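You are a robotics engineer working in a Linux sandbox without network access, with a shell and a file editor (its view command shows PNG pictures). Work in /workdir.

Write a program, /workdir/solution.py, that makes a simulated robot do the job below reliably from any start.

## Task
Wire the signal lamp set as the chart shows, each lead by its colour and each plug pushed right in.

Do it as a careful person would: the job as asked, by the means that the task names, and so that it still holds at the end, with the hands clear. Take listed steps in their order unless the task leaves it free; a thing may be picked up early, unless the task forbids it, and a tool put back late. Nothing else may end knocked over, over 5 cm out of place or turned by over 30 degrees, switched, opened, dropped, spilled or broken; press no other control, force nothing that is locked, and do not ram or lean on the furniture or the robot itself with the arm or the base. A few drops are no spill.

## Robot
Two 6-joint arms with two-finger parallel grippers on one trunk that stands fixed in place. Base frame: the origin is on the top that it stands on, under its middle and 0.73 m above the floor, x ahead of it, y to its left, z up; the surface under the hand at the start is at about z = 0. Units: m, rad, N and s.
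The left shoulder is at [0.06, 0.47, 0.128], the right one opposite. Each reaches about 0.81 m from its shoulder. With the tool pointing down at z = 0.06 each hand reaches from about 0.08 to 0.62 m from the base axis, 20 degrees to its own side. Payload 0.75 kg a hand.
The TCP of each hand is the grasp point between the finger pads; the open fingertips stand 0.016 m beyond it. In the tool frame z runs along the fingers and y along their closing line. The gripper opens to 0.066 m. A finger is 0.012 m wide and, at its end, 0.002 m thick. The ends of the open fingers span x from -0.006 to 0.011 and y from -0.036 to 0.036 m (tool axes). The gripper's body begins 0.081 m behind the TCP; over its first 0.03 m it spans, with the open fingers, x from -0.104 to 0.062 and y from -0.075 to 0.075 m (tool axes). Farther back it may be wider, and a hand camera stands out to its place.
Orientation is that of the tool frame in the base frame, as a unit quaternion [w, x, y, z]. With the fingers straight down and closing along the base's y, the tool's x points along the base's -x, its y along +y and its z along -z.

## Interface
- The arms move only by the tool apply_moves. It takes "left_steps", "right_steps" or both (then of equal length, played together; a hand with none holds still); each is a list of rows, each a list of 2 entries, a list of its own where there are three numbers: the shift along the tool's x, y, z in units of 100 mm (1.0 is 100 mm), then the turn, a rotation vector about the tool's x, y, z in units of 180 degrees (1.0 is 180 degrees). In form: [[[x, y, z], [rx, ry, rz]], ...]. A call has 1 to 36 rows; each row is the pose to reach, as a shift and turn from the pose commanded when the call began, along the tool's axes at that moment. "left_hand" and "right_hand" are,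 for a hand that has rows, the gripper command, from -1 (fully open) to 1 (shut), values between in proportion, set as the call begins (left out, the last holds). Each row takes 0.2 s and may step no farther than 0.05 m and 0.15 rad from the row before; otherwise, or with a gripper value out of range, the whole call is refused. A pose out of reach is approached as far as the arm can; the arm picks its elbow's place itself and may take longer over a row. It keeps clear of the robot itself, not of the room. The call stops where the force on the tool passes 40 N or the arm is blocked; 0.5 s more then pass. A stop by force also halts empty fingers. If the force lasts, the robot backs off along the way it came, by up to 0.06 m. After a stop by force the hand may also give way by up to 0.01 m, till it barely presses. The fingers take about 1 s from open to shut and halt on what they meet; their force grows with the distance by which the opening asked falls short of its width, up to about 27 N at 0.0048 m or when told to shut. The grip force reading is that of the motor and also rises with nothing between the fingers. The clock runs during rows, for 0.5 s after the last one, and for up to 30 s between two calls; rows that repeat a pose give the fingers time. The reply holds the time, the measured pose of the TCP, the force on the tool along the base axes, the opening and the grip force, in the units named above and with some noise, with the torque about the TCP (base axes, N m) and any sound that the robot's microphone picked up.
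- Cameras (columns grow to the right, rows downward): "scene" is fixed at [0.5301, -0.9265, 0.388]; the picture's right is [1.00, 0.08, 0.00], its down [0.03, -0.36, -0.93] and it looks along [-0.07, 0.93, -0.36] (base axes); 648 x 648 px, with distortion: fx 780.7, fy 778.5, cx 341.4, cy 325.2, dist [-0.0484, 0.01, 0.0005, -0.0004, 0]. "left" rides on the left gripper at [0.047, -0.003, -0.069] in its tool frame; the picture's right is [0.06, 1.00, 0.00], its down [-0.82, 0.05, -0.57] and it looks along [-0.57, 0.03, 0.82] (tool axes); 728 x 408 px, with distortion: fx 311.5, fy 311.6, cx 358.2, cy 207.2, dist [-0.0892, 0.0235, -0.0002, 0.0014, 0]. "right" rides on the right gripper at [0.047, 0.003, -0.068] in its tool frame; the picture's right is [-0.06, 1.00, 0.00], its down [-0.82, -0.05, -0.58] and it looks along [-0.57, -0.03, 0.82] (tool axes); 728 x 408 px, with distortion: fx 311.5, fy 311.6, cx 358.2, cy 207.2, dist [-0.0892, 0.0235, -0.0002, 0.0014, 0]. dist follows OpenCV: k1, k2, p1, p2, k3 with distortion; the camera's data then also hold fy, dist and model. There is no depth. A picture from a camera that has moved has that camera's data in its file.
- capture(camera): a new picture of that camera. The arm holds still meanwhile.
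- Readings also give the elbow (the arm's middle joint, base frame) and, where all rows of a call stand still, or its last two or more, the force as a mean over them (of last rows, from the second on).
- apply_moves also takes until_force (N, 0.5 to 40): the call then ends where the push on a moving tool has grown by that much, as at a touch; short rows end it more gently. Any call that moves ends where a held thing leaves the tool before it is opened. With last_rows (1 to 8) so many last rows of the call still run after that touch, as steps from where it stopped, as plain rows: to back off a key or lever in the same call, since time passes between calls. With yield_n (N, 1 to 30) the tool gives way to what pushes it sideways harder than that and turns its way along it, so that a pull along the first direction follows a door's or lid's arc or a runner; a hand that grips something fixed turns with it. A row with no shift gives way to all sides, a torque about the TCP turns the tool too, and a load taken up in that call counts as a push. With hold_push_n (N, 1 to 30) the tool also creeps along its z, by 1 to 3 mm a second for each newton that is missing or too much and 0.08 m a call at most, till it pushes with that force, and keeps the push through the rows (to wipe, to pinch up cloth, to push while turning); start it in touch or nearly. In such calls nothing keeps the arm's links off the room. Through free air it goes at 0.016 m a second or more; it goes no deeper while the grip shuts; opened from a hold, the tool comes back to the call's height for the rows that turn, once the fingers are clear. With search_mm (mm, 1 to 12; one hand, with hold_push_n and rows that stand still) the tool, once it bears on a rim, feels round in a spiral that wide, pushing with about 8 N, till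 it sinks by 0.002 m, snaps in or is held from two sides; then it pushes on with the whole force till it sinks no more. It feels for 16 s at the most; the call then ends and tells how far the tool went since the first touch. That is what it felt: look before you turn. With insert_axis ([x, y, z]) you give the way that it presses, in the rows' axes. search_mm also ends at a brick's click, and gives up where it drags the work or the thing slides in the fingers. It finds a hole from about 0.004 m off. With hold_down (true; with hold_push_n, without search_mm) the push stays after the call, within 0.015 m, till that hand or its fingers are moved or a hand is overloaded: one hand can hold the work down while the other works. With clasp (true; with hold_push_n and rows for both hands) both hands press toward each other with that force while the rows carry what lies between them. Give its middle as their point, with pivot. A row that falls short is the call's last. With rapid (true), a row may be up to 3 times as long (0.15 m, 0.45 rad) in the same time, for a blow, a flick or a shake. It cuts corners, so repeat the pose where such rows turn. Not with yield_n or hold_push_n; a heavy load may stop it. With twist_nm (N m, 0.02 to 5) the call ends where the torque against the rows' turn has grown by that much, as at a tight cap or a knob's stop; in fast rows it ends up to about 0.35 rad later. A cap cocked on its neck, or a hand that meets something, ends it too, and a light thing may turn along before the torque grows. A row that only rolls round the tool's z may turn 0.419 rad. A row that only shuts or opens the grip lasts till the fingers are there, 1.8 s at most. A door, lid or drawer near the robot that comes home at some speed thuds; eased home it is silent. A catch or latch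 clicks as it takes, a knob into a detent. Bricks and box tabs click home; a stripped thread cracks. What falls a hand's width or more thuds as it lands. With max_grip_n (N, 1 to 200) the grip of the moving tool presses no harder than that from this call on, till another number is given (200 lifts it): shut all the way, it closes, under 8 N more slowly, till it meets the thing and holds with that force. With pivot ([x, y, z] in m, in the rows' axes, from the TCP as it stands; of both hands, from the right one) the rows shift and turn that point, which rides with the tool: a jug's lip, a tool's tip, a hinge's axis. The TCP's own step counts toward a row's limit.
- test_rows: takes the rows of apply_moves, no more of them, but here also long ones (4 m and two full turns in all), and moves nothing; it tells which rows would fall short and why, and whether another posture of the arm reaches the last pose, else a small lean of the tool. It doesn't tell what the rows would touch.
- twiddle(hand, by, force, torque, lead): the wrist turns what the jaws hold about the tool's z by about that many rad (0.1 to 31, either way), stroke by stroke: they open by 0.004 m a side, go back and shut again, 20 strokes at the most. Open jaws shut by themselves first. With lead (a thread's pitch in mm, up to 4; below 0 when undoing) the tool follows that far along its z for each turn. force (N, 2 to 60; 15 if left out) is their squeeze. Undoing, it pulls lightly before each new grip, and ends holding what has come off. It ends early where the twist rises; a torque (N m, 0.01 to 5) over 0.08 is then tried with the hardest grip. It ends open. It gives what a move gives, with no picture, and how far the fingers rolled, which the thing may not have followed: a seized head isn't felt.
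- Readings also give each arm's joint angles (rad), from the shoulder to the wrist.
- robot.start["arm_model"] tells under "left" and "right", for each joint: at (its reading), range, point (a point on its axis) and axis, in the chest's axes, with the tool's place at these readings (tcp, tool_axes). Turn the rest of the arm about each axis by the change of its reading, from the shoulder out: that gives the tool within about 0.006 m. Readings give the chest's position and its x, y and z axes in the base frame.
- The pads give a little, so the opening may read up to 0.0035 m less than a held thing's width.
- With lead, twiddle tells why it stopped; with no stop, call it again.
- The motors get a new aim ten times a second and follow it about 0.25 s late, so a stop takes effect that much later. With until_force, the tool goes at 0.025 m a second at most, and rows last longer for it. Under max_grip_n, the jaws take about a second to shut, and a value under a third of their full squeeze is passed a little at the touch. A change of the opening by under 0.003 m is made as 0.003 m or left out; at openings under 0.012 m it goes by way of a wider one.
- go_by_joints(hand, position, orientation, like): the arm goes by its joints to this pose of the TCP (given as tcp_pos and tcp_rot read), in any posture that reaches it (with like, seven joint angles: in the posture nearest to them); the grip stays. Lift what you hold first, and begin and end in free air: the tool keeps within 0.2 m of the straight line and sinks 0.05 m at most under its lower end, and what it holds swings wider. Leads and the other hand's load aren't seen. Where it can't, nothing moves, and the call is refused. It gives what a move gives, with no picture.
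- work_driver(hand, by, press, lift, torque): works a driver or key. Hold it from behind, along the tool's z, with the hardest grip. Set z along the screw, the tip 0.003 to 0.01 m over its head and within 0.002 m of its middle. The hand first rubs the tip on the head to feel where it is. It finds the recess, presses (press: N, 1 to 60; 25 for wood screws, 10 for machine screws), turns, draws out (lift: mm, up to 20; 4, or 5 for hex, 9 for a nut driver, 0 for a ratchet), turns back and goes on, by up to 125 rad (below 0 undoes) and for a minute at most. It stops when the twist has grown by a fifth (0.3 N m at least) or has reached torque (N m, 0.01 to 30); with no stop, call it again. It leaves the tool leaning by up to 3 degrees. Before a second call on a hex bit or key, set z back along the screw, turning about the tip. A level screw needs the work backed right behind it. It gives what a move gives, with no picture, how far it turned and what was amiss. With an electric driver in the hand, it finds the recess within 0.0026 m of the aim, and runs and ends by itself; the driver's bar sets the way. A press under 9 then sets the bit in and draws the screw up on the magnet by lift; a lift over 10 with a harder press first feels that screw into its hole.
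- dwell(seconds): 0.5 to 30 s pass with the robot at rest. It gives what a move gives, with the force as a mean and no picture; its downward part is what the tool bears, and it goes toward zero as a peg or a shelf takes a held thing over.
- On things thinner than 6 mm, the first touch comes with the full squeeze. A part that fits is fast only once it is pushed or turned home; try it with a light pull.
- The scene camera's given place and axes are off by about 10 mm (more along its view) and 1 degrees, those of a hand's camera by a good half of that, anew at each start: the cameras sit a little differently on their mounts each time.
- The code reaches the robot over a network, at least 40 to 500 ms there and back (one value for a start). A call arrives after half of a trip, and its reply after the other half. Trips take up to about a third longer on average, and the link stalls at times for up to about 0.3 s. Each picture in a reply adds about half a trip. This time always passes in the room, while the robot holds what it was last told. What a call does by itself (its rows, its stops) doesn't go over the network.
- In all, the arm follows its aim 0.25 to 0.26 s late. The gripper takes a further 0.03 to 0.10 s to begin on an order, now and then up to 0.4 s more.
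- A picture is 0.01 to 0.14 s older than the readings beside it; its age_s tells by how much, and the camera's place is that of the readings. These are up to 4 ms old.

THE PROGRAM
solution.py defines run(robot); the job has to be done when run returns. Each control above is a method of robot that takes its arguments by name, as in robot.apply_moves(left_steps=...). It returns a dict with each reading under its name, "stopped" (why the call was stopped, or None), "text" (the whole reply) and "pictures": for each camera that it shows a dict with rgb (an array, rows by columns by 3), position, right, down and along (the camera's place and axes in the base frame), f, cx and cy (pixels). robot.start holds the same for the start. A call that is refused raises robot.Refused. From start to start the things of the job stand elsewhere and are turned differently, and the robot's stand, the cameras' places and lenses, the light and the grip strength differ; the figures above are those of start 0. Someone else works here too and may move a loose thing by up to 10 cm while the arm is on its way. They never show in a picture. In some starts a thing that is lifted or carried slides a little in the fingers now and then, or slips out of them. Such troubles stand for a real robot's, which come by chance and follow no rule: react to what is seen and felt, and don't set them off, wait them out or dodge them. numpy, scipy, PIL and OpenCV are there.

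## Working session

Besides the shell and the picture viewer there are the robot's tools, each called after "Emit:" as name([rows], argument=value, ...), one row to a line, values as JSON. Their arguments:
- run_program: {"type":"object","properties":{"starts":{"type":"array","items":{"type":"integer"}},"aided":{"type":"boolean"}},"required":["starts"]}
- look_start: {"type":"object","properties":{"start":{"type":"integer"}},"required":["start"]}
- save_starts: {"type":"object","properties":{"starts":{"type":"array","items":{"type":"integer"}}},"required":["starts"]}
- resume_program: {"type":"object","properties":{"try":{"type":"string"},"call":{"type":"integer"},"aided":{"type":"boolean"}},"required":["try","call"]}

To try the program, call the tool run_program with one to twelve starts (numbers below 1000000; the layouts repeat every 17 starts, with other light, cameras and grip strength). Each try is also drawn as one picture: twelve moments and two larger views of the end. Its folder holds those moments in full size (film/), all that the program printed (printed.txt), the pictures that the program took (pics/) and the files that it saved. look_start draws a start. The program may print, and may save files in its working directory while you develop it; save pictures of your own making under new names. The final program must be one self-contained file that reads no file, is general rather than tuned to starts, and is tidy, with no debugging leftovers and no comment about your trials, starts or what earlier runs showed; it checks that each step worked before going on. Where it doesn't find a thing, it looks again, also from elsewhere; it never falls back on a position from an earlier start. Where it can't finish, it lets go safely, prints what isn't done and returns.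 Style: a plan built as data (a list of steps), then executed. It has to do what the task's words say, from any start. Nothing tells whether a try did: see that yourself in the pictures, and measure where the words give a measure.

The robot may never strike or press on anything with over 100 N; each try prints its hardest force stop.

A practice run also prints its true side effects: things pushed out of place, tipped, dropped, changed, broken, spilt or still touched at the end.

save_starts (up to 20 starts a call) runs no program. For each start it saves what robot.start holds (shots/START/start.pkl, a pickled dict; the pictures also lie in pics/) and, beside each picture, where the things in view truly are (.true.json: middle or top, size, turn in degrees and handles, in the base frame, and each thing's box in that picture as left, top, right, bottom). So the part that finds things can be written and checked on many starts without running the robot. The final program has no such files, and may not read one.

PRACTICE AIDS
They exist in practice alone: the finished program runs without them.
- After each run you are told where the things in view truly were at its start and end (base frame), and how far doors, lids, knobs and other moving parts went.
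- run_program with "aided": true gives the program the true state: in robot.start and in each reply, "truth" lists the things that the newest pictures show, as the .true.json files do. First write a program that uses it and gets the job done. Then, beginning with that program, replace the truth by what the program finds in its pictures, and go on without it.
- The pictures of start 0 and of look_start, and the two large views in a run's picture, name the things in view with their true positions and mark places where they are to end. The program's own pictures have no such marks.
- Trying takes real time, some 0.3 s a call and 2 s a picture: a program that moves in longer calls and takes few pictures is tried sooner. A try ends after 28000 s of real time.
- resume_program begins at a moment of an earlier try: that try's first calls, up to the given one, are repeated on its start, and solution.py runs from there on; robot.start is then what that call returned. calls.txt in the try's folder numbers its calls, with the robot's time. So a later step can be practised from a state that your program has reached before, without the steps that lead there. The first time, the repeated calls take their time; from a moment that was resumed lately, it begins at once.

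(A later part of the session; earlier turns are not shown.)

View /workdir/v/a.png

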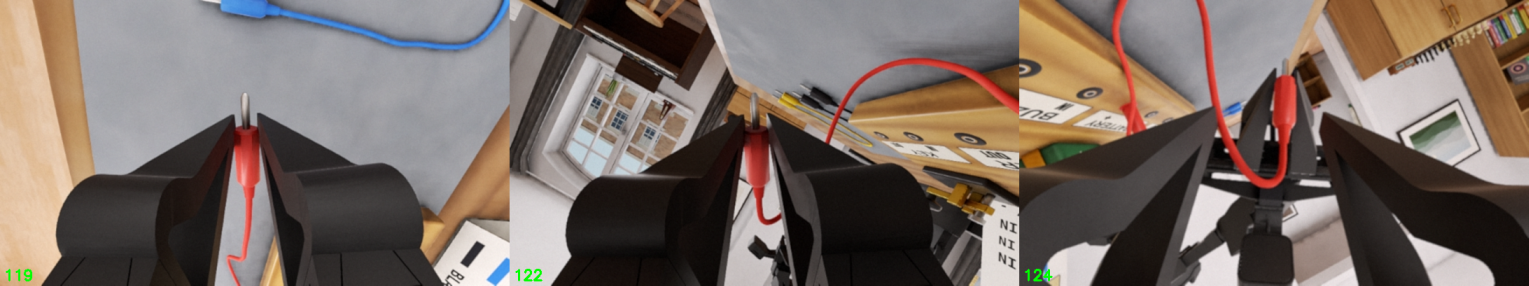

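```bash
cd /workdir && cmp solution.py snap/final046.py && echo same && wc -l solution.py src/*.py && ls
```

```text
same
  1843 solution.py
   269 src/a_base.py
   221 src/b_see.py
   281 src/c_plug.py
   186 src/d_hand.py
   127 src/e_bench.py
   759 src/f_job.py
   108 src/x_log.py
    16 src/x_main.py
  3810 total
ba.py
build.py
dev.py
ed.py
entries.pkl
entries.py
face.pkl
fing.py
flagged.py
mkset.py
notes.py
old
over.py
pics
pics.py
raw.py
runs
setpath.py
shots
show.py
snap
solution.py
src
start0
strip.py
t1.py
t_again.py
t_angle.py
t_ba.py
t_back.py
t_back2.py
t_back3.py
t_chart.py
t_chart2.py
t_chart3.py
t_cord.py
t_cord2.py
t_cord3.py
t_cview.py
t_cview2.py
t_cview3.py
t_dots.py
t_face.py
t_fric.py
t_hand.py
t_hard.py
t_held.py
t_home.py
t_hover.py
t_kin.py
t_lying.py
t_meet.py
t_plug.py
t_push.py
t_reach.py
t_ring.py
t_scene.py
t_sleeve.py
t_stands.py
t_swing.py
t_time.py
t_wide.py
tab.py
v
z3.py
zoom.py
```

```bash
cd /workdir && cat src/f_job.py | sed -n 1,520p
```

```text
# ------------------------------------------------------------------ the job

FRONT, REAR = 0.0225, 0.04      # how far from its tip a plug is held to pass it on, and to plug it in
SLEEVE = 0.055                  # and to push it home, bearing on the end of its body
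STANDING = 0.0115               # how deep its pin is in before that
LANE = [0.05, 0.22], [0.16, 0.21]       # along the row of sockets, how far ahead the plugs are carried
UPRIGHT = 30                    # the fingers' angle to a plug that is ready to go in
STEEPEST = 78                   # the most from which it can be swung there; else it is laid down and taken anew
INWARD, OUTWARD = -60, 30       # headings of the left hand, which works best inward; the right one's are mirrored
ASIDE, NARROW = 0.032, 0.023    # openings round a plug
CORD = 0.36

# Where the pin is aimed try by try, in mm along the camera's line, in which its place is least sure.
AIMS = 0, 0, -2, 2, -3.5, 3.5, 0, -2, 2
# Pushes in N, each with a sway in mm that frees a pin which binds.
LIGHT_PUSHES = (7, 0), (9, 0), (11, 0), (13, 0)
FIRM_PUSHES = ((13, 0), (17, 0), (20, 0), (23, 0), (24, -1), (25, 1), (27, 0), (27, -1.5), (27, 1.5), (30, 0),
               (30, -1), (30, 1), (32, 0))


def across(heading):
    """The closing line of a hand that leans toward a heading with its camera below."""
    return aim(heading, 0)[:, 1]


def second_hold(first):
    """How another hand can take a plug that is held in this way, clear of the first one's fingers, or None."""
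    options = []
    outward = unit(np.cross([0, 1, 0], FINGER[4] - FINGER[3]))
    for back, shallow in grid(np.arange(0, 0.0041, 0.001), [0, 0.001, 0.002]):
        held = gripped(REAR + back, UPRIGHT, 0.0005 - shallow)
        gap = np.min((carry(holding(first, [0, -1, 0], held), FINGER[2:4]) - FINGER[3]) @ outward)
        if gap > 0.0045:
            options.append((back + 2 * shallow + 3 * max(0.0075 - gap, 0), held))
    return cheapest(options)


class Job:
    def __init__(self, robot):
        self.robot = robot
        self.hands = [Hand(robot, "left"), Hand(robot, "right")]
        self.bench = Bench(self.hands)
        self.wiring = None                                  # each socket's colour
        self.lying = {colour: [] for colour in COLOURS}     # loose plugs, as last seen
        self.home = set()                                   # sockets whose plug has snapped in
        self.mistaken = []                                  # places where a plug seemed to lie, but didn't
        self.scene_frame = None                             # the scene camera's true pose
        self.carried = None                                 # the colour of the plug picked up last
        self.troubled = False                               # whether the last step broke off

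    def other(self, hand):
        return self.hands[1 - self.hands.index(hand)]

    def holder(self):
        return next((hand for hand in self.hands if hand.held), None)

    def park(self, hand):
        rest = pose([0.42, 0.42 * hand.sign, 0.22], aim(0, 10))
        if np.linalg.norm(hand.tool[:3, 3] - rest[:3, 3]) > 0.04:
            hand.travel(rest)

    # --- looking round

    def viewpoint(self, hand, point, distance):
        """A pose from which the hand's camera sees a point beside its fingertips, or None."""
        options = []
        toward = heading_of(point - hand.linkage.shoulder)
        sight = hand.mount[:3, 3] + distance * unit([-0.25, 0, 1])
        for heading, tilt in grid([0, toward], np.arange(-10, 41, 5)):
            tool = put(sight, point, aim(heading, tilt))
            options.append((abs(tilt) + 0.1 * abs(heading) + self.bench.strain(hand, tool, OPEN), tool))
        return cheapest(options)

    def overlook(self, hand):
        """Looks for the set from above, as far as a held plug's cord allows. Tells whether it was found."""
        self.park(self.other(hand))
        for x, y, tilt in ((0.39, 0.16, 8), (0.44, 0.14, 18), (0.36, 0.2, -2), (0.42, 0.05, 22), (0.48, 0.2, 0)):
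            tool = hand.linkage.drawn_in(pose([x, y * hand.sign, 0.24], aim(-10 * hand.sign, tilt)))
            if not hand.held or self.tether(self.carried, tool[:3, 3]) < 10:
                hand.travel(tool)
                view = hand.look(learn_mount=hand.width > 0.06)
                if self.bench.observe(hand, view, widely=True) and not self.bench.shifted:
                    return True
        return False

    def find_set(self):
        for hand in self.hands:
            self.park(hand)
        for hand in self.hands:
            if not self.overlook(hand):
                raise Trouble(f"the {hand.side} hand's camera does not find the set")
            for y, z, heading, tilt in ((0.2, 0.15, 85, 10), (0.13, 0.13, 50, 28)):
                place = carry(self.bench.set, [0.06, y * hand.sign, z])
                hand.travel(hand.linkage.drawn_in(pose(place, aim(-heading * hand.sign, tilt))))
                self.bench.observe(hand, hand.look(learn_mount=True))
            self.park(hand)
        self.bench.shifted = False

    def follow_set(self):
        """Finds the set anew if it may have been moved. A plug that hinders this is laid down."""
        if self.bench.shifted and not any(map(self.overlook, [self.holder()] if self.holder() else self.hands)):
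            self.put_down()
            raise Trouble("the set is out of sight")

    def scene(self):
        """A view of the scene camera, whose pose is put right by the set.

        Notes if the set has been moved far. While a plug is held, a lesser shift is left to the hand's close looks.
        """
        bench = self.bench
        view = View(self.robot.capture(camera="scene")["pictures"]["scene"], self.scene_frame)
        here = find_face(view, SET_FACE, slid(bench.set, span(0.01, 0.005), span(0.01, 0.005), [0]))
        best = find_face(view, SET_FACE, slid(bench.set, span(0.11, 0.01), span(0.125, 0.0125), span(0.21, 0.07)))
        if best and self.scene_frame is None:
            self.scene_frame = view.frame = bench.set @ inverse(best.frame) @ view.frame
        elif best:
            far = np.abs(carry(best.frame - bench.set, SOCKETS)).max() > 0.03
            bench.shifted = far and best.hits > (here.hits + 30 if here else 0) or bench.shifted and not self.holder()
        return view

    def chart_views(self):
        """Views of the chart from either side, and last from the scene camera."""
        for x, y, z, heading, tilt in ((0.38, 0.2, 0.2, 140, 75), (0.42, 0.12, 0.18, 140, 83),
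                                       (0.38, 0.3, 0.21, 132, 75)):
            for hand in self.hands:
                hand.move(pose([x, y * hand.sign, z], aim(-heading * hand.sign, tilt)))
                view = hand.look()
                self.park(hand)
                yield view
        yield self.scene()

    def read_chart(self):
        """Reads each socket's colour off the chart: from one view, or from two that agree where they overlap."""
        bands = [slid(self.bench.set @ pose([-0.16, y, 0]), span(0.12, 0.015), span(0.06, 0.015), span(0.35, 0.07))
                 for y in span(0.2, 0.1)]
        readings = []
        for view in self.chart_views():
            for sighting in filter(None, (find_face(view, CHART_FACE, frames) for frames in bands)):
                dots = read_dots(view, sighting.frame)
                readings.append(dots)
                for other in (other for other in readings if len(dots & other) > 3):
                    sockets, colours = map(list, zip(*sorted(dots | other)))
                    if sockets == list(range(len(SOCKETS))) and all(colours.count(each) == 2 for each in COLOURS):
                        self.wiring, self.bench.chart = colours, sighting.frame
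                        return
        raise Trouble("the chart could not be read")

    def lying_about(self, view, find, colour, radius):
        """What a finder sees of a lead, lying on the board or on the set; the clearest first."""
        for index in self.bench.filled:
            hide_plug(view, self.bench.seated(index))
        for x, y, half_x, half_y, top in BLOCKS[:4]:
            view.hide(carry(self.bench.set, grid([x - half_x, x + half_x], [y - half_y, y + half_y], [SET_Z, top])))
        found = []
        for top in (BOARD_Z, SET_Z):
            for part in find(view, colour, top + radius):
                place = carry(inverse(self.bench.set), part.middle)
                on_set, off_board = outside(place, [[0, 0]], SET_HALF) < 0, outside(place, [BOARD_MIDDLE], BOARD_HALF)
                mistakes = sum(np.linalg.norm(part.middle - other) < 0.02 for other in self.mistaken)
                part.score -= 0.08 * on_set + 0.1 * (off_board > 0) + 0.15 * mistakes
                if on_set == (top == SET_Z) and off_board < 0.12 and -0.05 < place[0] < 0.3:
                    found.append(part)
        return sorted(found, key=lambda part: -part.score)

    def loose_plugs(self, view, colour):
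        loose = 2 - list(self.bench.filled.values()).count(colour)
        return self.lying_about(view, find_plugs, colour, BODY_RADIUS)[:loose] if loose else []

    def board_views(self, likely):
        """Views of the board from above, of some likely places first."""
        rest = [carry(self.bench.set, [x, y * side, BOARD_Z])
                for x, y in ((0.14, 0.3), (0.13, 0.09), (0.0, 0.3), (0.02, 0.1)) for side in (1, -1)]
        for place in likely + rest:
            hand = self.hands[int(place[1] < 0)]
            tool = self.viewpoint(hand, place, 0.27)
            if tool is not None:
                self.park(self.other(hand))
                hand.travel(tool, width=OPEN)
                view = hand.look()
                self.bench.observe(hand, view)
                yield view

    def seek(self, colour):
        """Looks over the board, where the lead was last seen first, till a loose plug shows."""
        view, before = self.scene(), self.lying[colour]
        self.follow_set()
        self.lying = {each: self.loose_plugs(view, each) for each in COLOURS}
        best = []
        for number, view in enumerate(self.board_views([plug.middle for plug in self.lying[colour] + before])):
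            best = max(self.loose_plugs(view, colour), best, key=lambda plugs: plugs[0].score if plugs else 0)
            if best and best[0].score > 0.72 - 0.03 * number:
                break
        self.lying[colour] = [plug for plug in best if plug.score > max(best[0].score - 0.2, 0.45)]

    # --- choosing poses

    def plugging(self, hand, socket, held):
        """The cost and closing line with which a hand best pushes a held plug into a socket."""
        options = []
        for heading in np.arange(20, 96, 7.5):
            line = self.bench.set[:3, :3] @ across(-heading * hand.sign)
            home, over = (holding(self.bench.seated(socket, gap), line, held) for gap in (-PIN, 0.02))
            cost = self.bench.strain(hand, home, 0.02, socket) + self.bench.strain(hand, over, 0.012, socket)
            hidden = socket + hand.sign in self.bench.filled or socket + 2 * hand.sign in self.bench.filled
            options.append((cost + 0.1 * abs(heading - 57) + 0.6 * hidden * max(heading - 50, 0), line))
        return min(options, key=lambda option: option[0])

    def suits(self, hand, socket):
        """Whether a hand gets at a socket with ease, or at least as well as the other."""
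        own, others = (self.plugging(each, socket, gripped(REAR, UPRIGHT))[0] for each in (hand, self.other(hand)))
        return own <= max(others, 8)

    def picking(self, hand, plug, from_tip, wish):
        """The cost and pose with which a hand best takes a lying plug, near a wished angle."""
        options = []
        for angle, lean, skew in grid(np.arange(55, 116, 5), span(24, 8), span(16, 8)):
            axis = turn(np.radians(skew) * UP) @ unit(plug.axis * LEVEL)
            line = turn(np.radians(lean) * axis) @ np.cross(axis, UP)
            taken = Plug(plug.at(from_tip) + (from_tip - BODY_MIDDLE) * axis, axis)
            options.append((0.4 * abs(angle - wish) + 0.025 * lean ** 2 + 0.06 * skew ** 2,
                            holding(taken, line, gripped(from_tip, angle))))
        return thriftiest(options, lambda tool: self.bench.strain(hand, tool, ASIDE))

    def tether(self, colour, point):
        """A cost for taking a plug to a point while the lead's other end is plugged in."""
        spans = [np.linalg.norm(self.bench.seated(index).at(PLUG_END) - point)
                 for index, filled in self.bench.filled.items() if filled == colour]
        return 0.01 * max(1000 * (max(spans, default=0) - 0.68 * CORD), 0) ** 2

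    def stretch(self, hand, colour):
        """A cost for working a lead's loose plug over to a hand's own side of the board."""
        return self.tether(colour, carry(self.bench.set, [0.16, 0.2 * hand.sign, BOARD_Z]))

    # --- the steps for one plug

    def check_grip(self, hand, colour):
        """Looks at the plug in the fingers and at the set."""
        view = hand.look()
        hand.held = hand.find_held(view, colour)
        self.bench.observe(hand, view)

    def straddle(self, hand, tool, ground):
        """Comes down round a lying thing till the fingertips are on the ground."""
        hand.move(pose(0.02 * UP) @ tool, step=0.012)
        hand.settle(PAD, carry(tool, PAD) + 0.012 * UP, 0.002, tries=2)
        lowest = carry(tool, gripper_hull(NARROW)[:4])[:, 2].min()
        hand.move(pose((ground - lowest) * UP) @ tool, step=0.005, width=NARROW, touching=True)
        hand.shove(PAD, carry(tool, PAD), 3)

    def fetch(self, colour, socket):
        """Takes a lead lightly by its cord and draws it out onto the open board."""
        bench, likely = self.bench, [plug.middle for plug in self.lying[colour]]
        end = (likely + [bench.socket(socket)])[0]
        for view in self.board_views(likely):
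            options = []
            for piece in self.lying_about(view, find_cords, colour, CORD_RADIUS)[:20]:
                cost = 400 * abs(np.linalg.norm(piece.middle - end) - 0.06) - 60 * piece.score
                free = all(np.linalg.norm(piece.middle - bench.socket(index)) > 0.045 for index in bench.filled)
                for hand in self.hands:
                    outward = piece.middle - hand.linkage.shoulder
                    if free and np.linalg.norm(outward) < 0.74:
                        options.append((cost + self.stretch(hand, colour),
                                        (hand, Plug(piece.middle, piece.axis * np.sign(piece.axis @ outward)))))
            choice = thriftiest(options, lambda choice: self.picking(*choice, BODY_MIDDLE, 70)[0])[1]
            if choice is not None:
                break
        else:
            raise Trouble(f"no part of the {colour} lead can be taken")
        hand, piece = choice
        self.mistaken.append(piece.middle)
        tool = self.picking(hand, piece, BODY_MIDDLE, 70)[1]
        self.park(self.other(hand))
        hand.travel(hand.raised(tool, piece.middle[2] + 0.05), width=ASIDE)
        self.straddle(hand, tool, piece.middle[2] - CORD_RADIUS)
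        hand.grip(0.008)
        hand.shove(PAD, carry(tool, PAD), 4)
        hand.grip(0, force=2.5)
        taken, end = carry(inverse(bench.set), [piece.middle, end])
        way = ([0.16, 0.28 * hand.sign, 0] - end) * LEVEL
        goal = np.clip(taken + unit(way) * np.clip(np.linalg.norm(way), 0.1, 0.18), [0.12, -0.38, 0], [0.22, 0.38, 1])
        slack = [place for place in carry(bench.set, np.linspace(taken, goal, 8)) if self.tether(colour, place) < 1]
        if slack and 0.001 < hand.width < 0.006:
            bench.shifted = True
            hand.move(hand.raised(hand.tool, taken[2] + 0.025),
                      hand.leaned(put(PAD, slack[-1] + 0.025 * UP, tool[:3, :3])), step=0.012)
        hand.grip(ASIDE)
        hand.move(hand.raised(hand.tool, 0.12))

    def best_pick(self, colour, socket, most):
        """The hand, loose plug, hold and pose that serve a socket best, or None if all cost more than so much."""
        options = []
        for hand in self.hands:
            suits = self.suits(hand, socket)
            from_tip, wish, extra = (REAR, 55, 0) if suits else (FRONT, 80, 25)
            for plug in self.lying[colour]:
                cost, tool = self.picking(hand, plug, from_tip, wish)
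                if cost < most and suits and plug.moved(inverse(tool)).angle > STEEPEST:
                    cost += self.stretch(hand, colour)
                if cost < most:
                    nearness = 300 * np.linalg.norm(plug.middle - self.bench.socket(socket))
                    options.append((cost + extra + nearness, (hand, plug, from_tip, tool)))
        return cheapest(options)

    def choose_plug(self, colour, socket):
        """Seeks a plug for a socket. One that is hidden or lies badly is drawn out first."""
        for most in (50, 70, 100, 200):
            self.seek(colour)
            choice = self.best_pick(colour, socket, most)
            if choice:
                return choice
            self.fetch(colour, socket)
        raise Trouble(f"no hand can take the {colour} plug")

    def come_over(self, colour, socket):
        """Brings a hand over a loose plug. Where a close look shows it lying otherwise, the choice is made anew."""
        choice = self.choose_plug(colour, socket)
        for _ in range(3):
            hand, plug, from_tip, tool = choice
            self.park(self.other(hand))
            hand.travel(hand.linkage.drawn_in(pose(0.02 * UP) @ tool @ pose([0, 0, -0.04])), width=ASIDE)
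            view = hand.look()
            seen = find_again(view, colour, plug)
            if seen and seen.axis @ plug.axis > 0:
                self.lying[colour].remove(plug)
                return hand, seen, from_tip, pose(seen.at(from_tip) - plug.at(from_tip)) @ tool
            self.lying[colour] = [seen] if seen else self.loose_plugs(view, colour)
            choice = self.best_pick(colour, socket, 100)
            if not choice:
                break
        self.mistaken.append(plug.middle)
        raise Trouble(f"the {colour} plug is not where it was seen")

    def pick(self, colour, socket):
        if self.carried != colour:
            self.put_down()
        if self.holder() or socket in self.bench.filled:
            return
        self.carried = colour
        hand, plug, from_tip, tool = self.come_over(colour, socket)
        self.straddle(hand, tool, plug.middle[2] - BODY_RADIUS)
        hand.grip(0)
        if not hand.has_body:
            hand.grip(ASIDE)
            raise Trouble(f"the fingers missed the {colour} plug")
        hand.held = gripped(from_tip, plug.moved(inverse(hand.tool)).angle)
        hand.move(hand.raised(hand.tool, plug.middle[2] + 0.07))
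        self.check_grip(hand, colour)

    def free_spot(self, hand, colour, poses, wish):
        """The poses that a hand needs, at the best place on the board and near a wished heading."""
        options = []
        here, loose = carry(hand.tool, PAD), sum(self.lying.values(), [])
        for x, y in grid(np.arange(0.11, 0.24, 0.03), np.arange(0.08, 0.41, 0.04) * hand.sign):
            spot = carry(self.bench.set, [x, y, BOARD_Z])
            crowd = 0.055 - min([0.055] + [np.linalg.norm(plug.middle - spot) for plug in loose])
            cost = 30 * np.linalg.norm(spot - here) + 1000 * crowd + self.tether(colour, spot + 0.1 * UP)
            for heading in span(105, 15):
                off = abs(heading - wish)
                options.append((cost + 0.05 * off + 0.01 * max(off - 60, 0) ** 2, (spot, heading)))
        choice = thriftiest(options, lambda each: sum(self.bench.strain(hand, tool, 0.02) for tool in poses(*each)))[1]
        if choice is None:
            raise Trouble("there is no free place on the board")
        return poses(*choice)

    def swing(self, hand, colour):
        """Stands the plug on its pin and swings the hand round it, holding it lightly, till it is upright."""
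        def poses(spot, heading):
            axis = aim(heading, np.clip(64 - hand.held.angle, -6, 4))[:, 2]
            return [holding(Plug(spot - BODY_MIDDLE * axis, axis), across(heading), held)
                    for held in (hand.held, gripped(hand.held.from_tip(PAD), UPRIGHT))]

        tool = self.free_spot(hand, colour, poses, INWARD * hand.sign)[0]
        hand.travel(pose(0.025 * UP) @ tool, height=0.12)
        hand.move(pose(0.002 * UP) @ tool, step=0.008)
        hand.bear_down(4, [hand.command] * 8, width=0, max_grip_n=10)
        way, third = np.sign(hand.held.angle - UPRIGHT), abs(hand.held.angle - UPRIGHT) / 3 + 2
        for last in (False, False, True):
            if last:
                hand.held = hand.find_held(hand.look(), colour)
                third = np.clip(way * (hand.held.angle - UPRIGHT), 0, third + 2)
            first = hand.command
            hand.bear_down(5, [nudge([0, 0, 0, *first[:3, 1] * angle], carry(first, PAD)) @ first
                               for angle in np.linspace(0, np.radians(way * third), 7)[1:]])
            hand.held = gripped(hand.held.from_tip(PAD) - 0.0007, hand.held.angle - way * third, hand.held.depth)
        hand.grip(0)
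        hand.move(hand.raised(hand.tool, 0.09))
        self.check_grip(hand, colour)

    def turn_out(self, hand):
        """Turns an upright plug till the hand points outward, which swings the loop of its cord to the front."""
        upright = Plug(carry(hand.tool, PAD) * LEVEL + 0.11 * UP, -UP)
        tool = hand.leaned(holding(upright, across(OUTWARD * hand.sign), hand.held))
        if np.isfinite(self.bench.strain(hand, tool, NARROW)):
            hand.move(tool)

    def lay_down(self, hand, colour, turned=True):
        """Lays the held plug on the board, turned to suit this hand or pointing about as it does."""
        def poses(spot, heading):
            lying = Plug(spot + (BODY_RADIUS + 0.004) * UP, aim(heading, 90)[:, 2])
            return [holding(lying, -across(heading), gripped(BODY_MIDDLE, np.clip(hand.held.angle, 55, 110)))]

        wish = INWARD * hand.sign if turned else heading_of(np.cross(UP, hand.tool[:3, 1]))
        tool = self.free_spot(hand, colour, poses, wish)[0]
        lowest = min(carry(tool, hand.held.at(place))[2] for place in (0, PLUG_END))
        tool[2, 3] += max(BOARD_Z + 0.006 - lowest, 0)
        hand.travel(pose(0.025 * UP) @ tool)
        hand.move(tool, step=0.006, touching=True)
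        self.lying[colour].append(hand.held.moved(hand.tool))
        hand.let_go(ASIDE)
        hand.move(hand.raised(hand.tool, 0.1))

    def bring(self, hand, colour, tool):
        """Carries a plug along the front of the board, which keeps its cord ahead of the sockets."""
        first, last = (carry(inverse(self.bench.set) @ each, PAD)[1] for each in (hand.tool, tool))
        stops = [hand.raised(hand.tool, 0.1)]
        for share in np.linspace(0, 1, int(abs(first - last) / 0.08) + 1, endpoint=False):
            y = first + share * (last - first)
            place = carry(self.bench.set, [np.interp(abs(y), *LANE), y, 0.12])
            between = hand.linkage.between(hand.tool, tool, share)
            q = hand.linkage.joints(hand.leaned(put(PAD, place, between[:3, :3])))
            if self.tether(colour, place) < 1:
                stops.append(hand.linkage.tool([*q[:5], hand.linkage.joints(between)[5]]))
        hand.move(*(stop for stop in stops if hand.slack(stop) > 0), tool)

    def meeting(self, giver, taker, colour, socket, wanted):
        """The giver's pose for a handover ahead of the set, the taker coming from the plug's other side."""
        options = []
        ahead = carry(self.bench.set, SOCKETS[socket] + [0.11, 0, 0.07])
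        for x, y, z, heading, tilt, lean in grid(np.arange(0.42, 0.61, 0.02), span(0.12, 0.03), [0.12, 0.15, 0.18],
                                                 [75, 90, 105], [35, 45, 55], [0, 15, 30]):
            place = np.array([x, y, z])
            cost = (np.abs(place - ahead) @ [150, 40, 50] + 0.1 * abs(tilt - 40) + 0.1 * lean
                    + self.tether(colour, place + 0.02 * UP))
            options.append((cost, put(PAD, place, turn([0, -np.radians(lean), 0]) @ aim(-heading * taker.sign, tilt))))

        def giving(taking):
            return holding(wanted.moved(taking), -taking[:3, 1], giver.held)

        def strain(taking):
            backed = giving(taking) @ pose([0, 0, -0.045])
            return self.bench.strain(taker, taking, 0.045) + max(self.bench.strain(giver, giving(taking), 0.04),
                                                                 self.bench.strain(giver, backed, 0.04))

        taking = thriftiest(options, strain)[1]
        return None if taking is None else giving(taking)

    def back_away(self, hand):
        """Takes a hand off a plug and along the front of the board, on its side so that the cord slides off it."""
        backed, roll = hand.tool @ pose([0, 0, -0.04]), turn(hand.sign * np.pi / 2 * UP)
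        rolled = put(PAD, carry(backed, PAD) + 0.01 * UP, aim(heading_of(backed[:3, 2]), 55) @ roll)
        aside = put(PAD, carry(self.bench.set, [0.18, 0.27 * hand.sign, 0.17]), aim(-40 * hand.sign, 35) @ roll)
        hand.move(backed, hand.leaned(rolled), hand.leaned(aside))
        self.park(hand)

    def hand_over(self, giver, taker, colour, socket):
        """Passes the plug to the other hand. Tells whether that could be done."""
        def taking(back):
            return holding(giver.held.moved(giver.tool), -giver.tool[:3, 1], wanted) @ pose([0, 0, -back])

        wanted = second_hold(giver.held)
        giving = wanted and self.meeting(giver, taker, colour, socket, wanted)
        if giving is None:
            return False
        self.park(taker)
        self.bring(giver, colour, giving)
        way = [taker.linkage.drawn_in(taking(0.12))]
        for _ in range(2):
            self.check_grip(giver, colour)
            wanted = second_hold(giver.held) or wanted
            taker.move(*way, taking(0.04), width=0.045)
            self.bench.observe(taker, taker.look())
            taker.move(taking(0.008), step=0.012)
            taker.settle(PAD, carry(taking(0), PAD), 0.0017, tries=4)
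            taker.grip(0)
            if taker.has_body:
                break
            taker.grip(0.045)
            way = []
        else:
            taker.move(taker.linkage.drawn_in(taking(0.12)))
            self.park(taker)
            return False
        passed = giver.held.moved(inverse(taker.tool) @ giver.tool)
        taker.held = gripped(passed.from_tip(PAD), passed.angle)
        giver.let_go(0.04)
        self.back_away(giver)
        self.check_grip(taker, colour)
        return True

    def make_upright(self, colour, socket):
        """Gets the plug into the hand that is to plug it in, held by its rear and nearly along the fingers."""
        if socket in self.bench.filled:
            return
        swung = False
        for attempt in range(7):
            hand = self.holder()
            suits = self.suits(hand, socket)
            usable = suits and 0.027 < hand.held.from_tip(PAD) < 0.048 and 0 < hand.held.angle < STEEPEST
            cost = self.plugging(hand, socket, hand.held)[0]
            if usable and (hand.held.angle > UPRIGHT + 11 + attempt or hand.held.angle < UPRIGHT - 2 and cost > 40):
                self.swing(hand, colour)
                swung = True
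            elif usable and np.isfinite(cost):
                if swung and colour not in self.bench.filled.values():
                    self.turn_out(hand)
                return
            elif suits or not self.hand_over(hand, self.other(hand), colour, socket):
                self.lay_down(hand, colour, turned=suits)
                self.pick(colour, socket)
        raise Trouble("the plug sits badly in the fingers")

    def slant(self, hand, socket):
        """The way from a socket along which a hand comes in, so that no joint has to turn back against its friction."""
        inward = unit((hand.linkage.shoulder - self.bench.socket(socket)) * LEVEL)
        return UP + 0.35 * inward + 0.35 * hand.sign * np.cross(inward, UP)

    def hover(self, hand, colour, socket, line, heights):
        """Comes down toward the socket, looking at each height. Gives the colours of cords across the pin."""
```

```bash
cd /workdir && sed -n 520,760p src/f_job.py
```

```text
        """Comes down toward the socket, looking at each height. Gives the colours of cords across the pin."""
        bench, slant = self.bench, self.slant(hand, socket)
        for height in heights:
            hand.move(pose(height * slant) @ holding(bench.seated(socket, 0.002), line, hand.held), step=0.01)
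            view = hand.look()
            hand.held = hand.find_held(view, colour)
            if not bench.observe(hand, view):
                self.scene()
            if bench.shifted:
                raise Trouble("the set is not where it was")
        frame = hand.tool @ hand.held.frame([0, 1, 0])
        return [each for each in {colour, *bench.filled.values()}
                if cord_across_pin(view, each, frame, bench.socket(socket), RING_COLOURS[socket])]

    def enter(self, hand, colour, socket, beyond):
        """Lowers the pin into the socket's mouth, aiming so far beyond it. Tells whether it went in."""
        tip, mouth = hand.held.at(0), self.bench.socket(socket) + beyond * np.cross(hand.tool[:3, 1], UP)
        hand.shift(tip, mouth + 0.002 * UP + 0.004 * self.slant(hand, socket))
        hand.settle(tip, mouth + 0.002 * UP, 0.0012, tries=2)
        if np.linalg.norm(carry(hand.tool, tip) - mouth) > 0.009:
            raise Trouble("the way to the socket is blocked")
        for push in (2, 2, 4, 6):
            if carry(hand.tool, tip)[2] > SET_Z - 0.0035:
                hand.shove(tip, mouth, push)
        view = hand.look()
        seen = carry(hand.tool, hand.find_held(view, colour).at(0))
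        self.bench.observe(hand, view)
        return carry(hand.tool, tip)[2] < SET_Z - 0.0025 and np.linalg.norm((seen - mouth) * LEVEL) < 0.005

    def draw_out(self, hand, socket):
        """Lifts the pin straight off the socket's mouth. Tells whether it came free."""
        tip, mouth = hand.held.at(0), self.bench.socket(socket)
        for pull in (2, 3, 5, 7):
            if carry(hand.tool, tip)[2] < SET_Z - 0.001:
                hand.shove(tip, mouth, -pull)
        if carry(hand.tool, tip)[2] < SET_Z - 0.002:
            return False
        hand.shift(tip, mouth + 0.012 * UP)
        return True

    def press_in(self, hand, socket, pushes):
        """Pushes the plug down, harder each time, till it snaps or the fingers slide; seats it and lets go."""
        def has_slid():
            return carry(hand.tool, point)[2] < self.bench.seated(socket).at(from_tip)[2] - 0.003

        from_tip, mouth = hand.held.from_tip(PAD), self.bench.socket(socket)
        point, outward = hand.held.at(from_tip), unit((mouth - hand.linkage.shoulder) * LEVEL)
        for push, sway in pushes:
            hand.shove(point, mouth + 0.001 * sway * outward, push)
            if hand.snapped or has_slid():
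                break
        if hand.snapped:
            self.home.add(socket)
        if hand.snapped and not has_slid():
            hand.shove(point, mouth, min(push + 5, 32))
        hand.let_up()
        hand.let_go(0.02)
        self.bench.loosen(0.001)

    def plug_in(self, colour, socket):
        """Comes in low from the front and puts the plug in far enough for it to stand.

        Where its own cord crosses the pin, the plug is lifted out over it and comes down behind it.
        Another cord is pushed back with the pin, which is then lifted out of its bight.
        """
        hand, bench = self.holder(), self.bench
        if socket in bench.filled:
            return
        self.park(self.other(hand))
        self.scene()
        self.follow_set()
        line = self.plugging(hand, socket, hand.held)[1]

        def over(ahead, gap):
            return hand.leaned(pose(ahead * bench.set[:3, 0]) @ holding(bench.seated(socket, gap), line, hand.held))

        self.bring(hand, colour, over(0.08, 0.02))
        hand.snapped = False
        heights, lifts, aims = (0.018, 0.009), [0.08, 0.1, 0.08, 0.06], list(AIMS)
        while aims:
            cords = self.hover(hand, colour, socket, line, heights)
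            if cords and lifts:
                lift, heights = lifts.pop(0), (0.018, 0.009)
                way = ([(0, lift), (-0.02, lift), (-0.02, 0.025)] if colour in cords
                       else [(-0.018, 0.012), (-0.012, lift / 2), (0, lift / 2)])
                hand.move(*(over(*stop) for stop in way), step=0.015)
            elif not self.enter(hand, colour, socket, 0.001 * aims.pop(0)) and self.draw_out(hand, socket):
                heights = (0.009,)
            else:
                break
        else:
            raise Trouble("the pin did not find the socket")
        bench.filled[socket] = colour
        self.press_in(hand, socket, LIGHT_PUSHES)
        if socket in self.home:
            self.leave(hand)

    def take_sleeve(self, hand, socket):
        """Shuts the fingers on a standing plug's sleeve. Their opening tells it from the body and from the cord."""
        standing = self.bench.seated(socket, -STANDING)
        place = standing.at(SLEEVE)
        for _ in range(4):
            hand.shift(PAD, place)
            hand.settle(PAD, place, 0.002, tries=1)
            hand.grip(0)
            if 0.003 < hand.width < 0.007:
                hand.held = standing.moved(inverse(hand.tool))
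                return
            place[2] = carry(hand.tool, PAD)[2] + (0.004 if hand.width > 0.003 else -0.004)
            hand.grip(0.02)
        raise Trouble("the fingers missed the standing plug")

    def push_home(self, colour, socket):
        """Takes the standing plug by its sleeve, which bears a harder push than its smooth body does."""
        bench = self.bench
        if socket in self.home:
            return
        if socket not in bench.filled:
            raise Trouble("no plug stands in the socket")
        sleeve = bench.seated(socket, -STANDING).at(SLEEVE)
        hand = min(self.hands, key=lambda hand: np.linalg.norm(carry(hand.tool, PAD) - sleeve))
        if np.linalg.norm(carry(hand.tool, PAD) - sleeve) > 0.05:
            hand = self.return_to(colour, socket)
        self.take_sleeve(hand, socket)
        self.press_in(hand, socket, FIRM_PUSHES)
        self.leave(hand)
        if socket not in self.home:
            raise Trouble("the plug did not snap home")

    def leave(self, hand):
        hand.move(hand.tool @ pose([0, 0, -0.06]))
        self.park(hand)

    def return_to(self, colour, socket):
        """Brings a hand back to a socket where a plug was left standing, and makes sure that it does."""
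        bench, held = self.bench, gripped(SLEEVE, UPRIGHT)
        hand = min(self.hands, key=lambda hand: self.plugging(hand, socket, held)[0])
        line = self.plugging(hand, socket, held)[1]

        def taking(back):
            return holding(bench.seated(socket, -STANDING), line, held) @ pose([0, 0, -back])

        self.put_down()
        self.park(self.other(hand))
        hand.travel(taking(0.03), width=ASIDE)
        view = hand.look()
        if not stands(view, colour, bench.socket(socket)):
            del bench.filled[socket]
            self.home.discard(socket)
            raise Trouble(f"the {colour} plug does not stand in {SOCKET_NAMES[socket]}")
        bench.observe(hand, view)
        if socket not in self.home:
            hand.move(taking(0.008), step=0.008, width=0.02)
            hand.snapped = False
        return hand

    def inspect(self):
        """Makes sure that each plug still stands; one that doesn't show from above is looked at closely."""
        self.put_down()
        view = next(self.board_views([carry(self.bench.set, SOCKETS.mean(axis=0))]))
        for socket, colour in list(self.bench.filled.items()):
            if not stands(view, colour, self.bench.socket(socket)):
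                self.return_to(colour, socket)

    def recover(self):
        """After trouble: lifts the hands and opens the empty ones. The set may have been moved."""
        self.troubled, self.bench.shifted = False, True
        seated = [self.bench.seated(socket).at(0) for socket in self.bench.filled]
        for hand in self.hands:
            if hand.held and any(np.linalg.norm(hand.held.moved(hand.tool).at(0) - tip) < PIN for tip in seated):
                hand.held = None
            if not hand.held and hand.width < 0.02:
                hand.grip(0.024)
            hand.move(hand.raised(hand.tool, 0.12))

    def put_down(self):
        if self.holder():
            self.lay_down(self.holder(), self.carried)

    def stand_clear(self):
        for hand in self.hands:
            if hand.held:
                hand.let_go(ASIDE)
            self.park(hand)


# ----------------------------------------------------------------- the plan

Step = namedtuple("Step", "aim actions arguments tries")

SURVEY = [Step("find the set and read the chart", ["find_set", "read_chart"], (), 3)]
CLEAR_UP = [Step("lay down what is still held", ["put_down"], (), 3),
            Step("take the hands away", ["stand_clear"], (), 3)]


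def wiring_plan(wiring):
    """Lead by lead and from the middle of the row outward; a long lead comes last, outer end first."""
    leads = [sorted((socket for socket, each in enumerate(wiring) if each == colour), key=lambda s: abs(s - 3.5))
             for colour in COLOURS]
    long = [lead for lead in leads if np.ptp(lead) > 4]
    plan = []
    for lead in [lead for lead in leads if lead not in long] + [lead[::-1] for lead in long]:
        for socket in lead:
            colour, name = wiring[socket], SOCKET_NAMES[socket]
            plan += [Step(f"put a {colour} plug into {name}", ["pick", "make_upright", "plug_in"], (colour, socket), 5),
                     Step(f"push the {colour} plug in {name} right in", ["push_home"], (colour, socket), 3)]
    return plan + [Step("see that all plugs have stayed in", ["inspect"], (), 1)]


def execute(job, step):
    """Carries out a step, beginning it anew after trouble. Tells whether it was done."""
    for _ in range(step.tries):
        try:
            if job.troubled:
                job.recover()
            for action in step.actions:
                getattr(job, action)(*step.arguments)
            return True
        except Exception as trouble:
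            print(f"Trying to {step.aim}: {trouble}")
            job.troubled = True
    return False


def work_through(job, plan, rounds=1):
    """Goes through a plan till each step is done; a step that is done already takes no action."""
    for _ in range(rounds):
        undone = [step for step in plan if not execute(job, step)]
        if not undone:
            return True
    for step in undone:
        print(f"NOT DONE: {step.aim}")
    return False


def run(robot):
    job = Job(robot)
    done = work_through(job, SURVEY) and work_through(job, wiring_plan(job.wiring), rounds=4)
    work_through(job, CLEAR_UP)
    print("All plugs are in and have snapped home." if done else "NOT DONE: the set is not fully wired")
```

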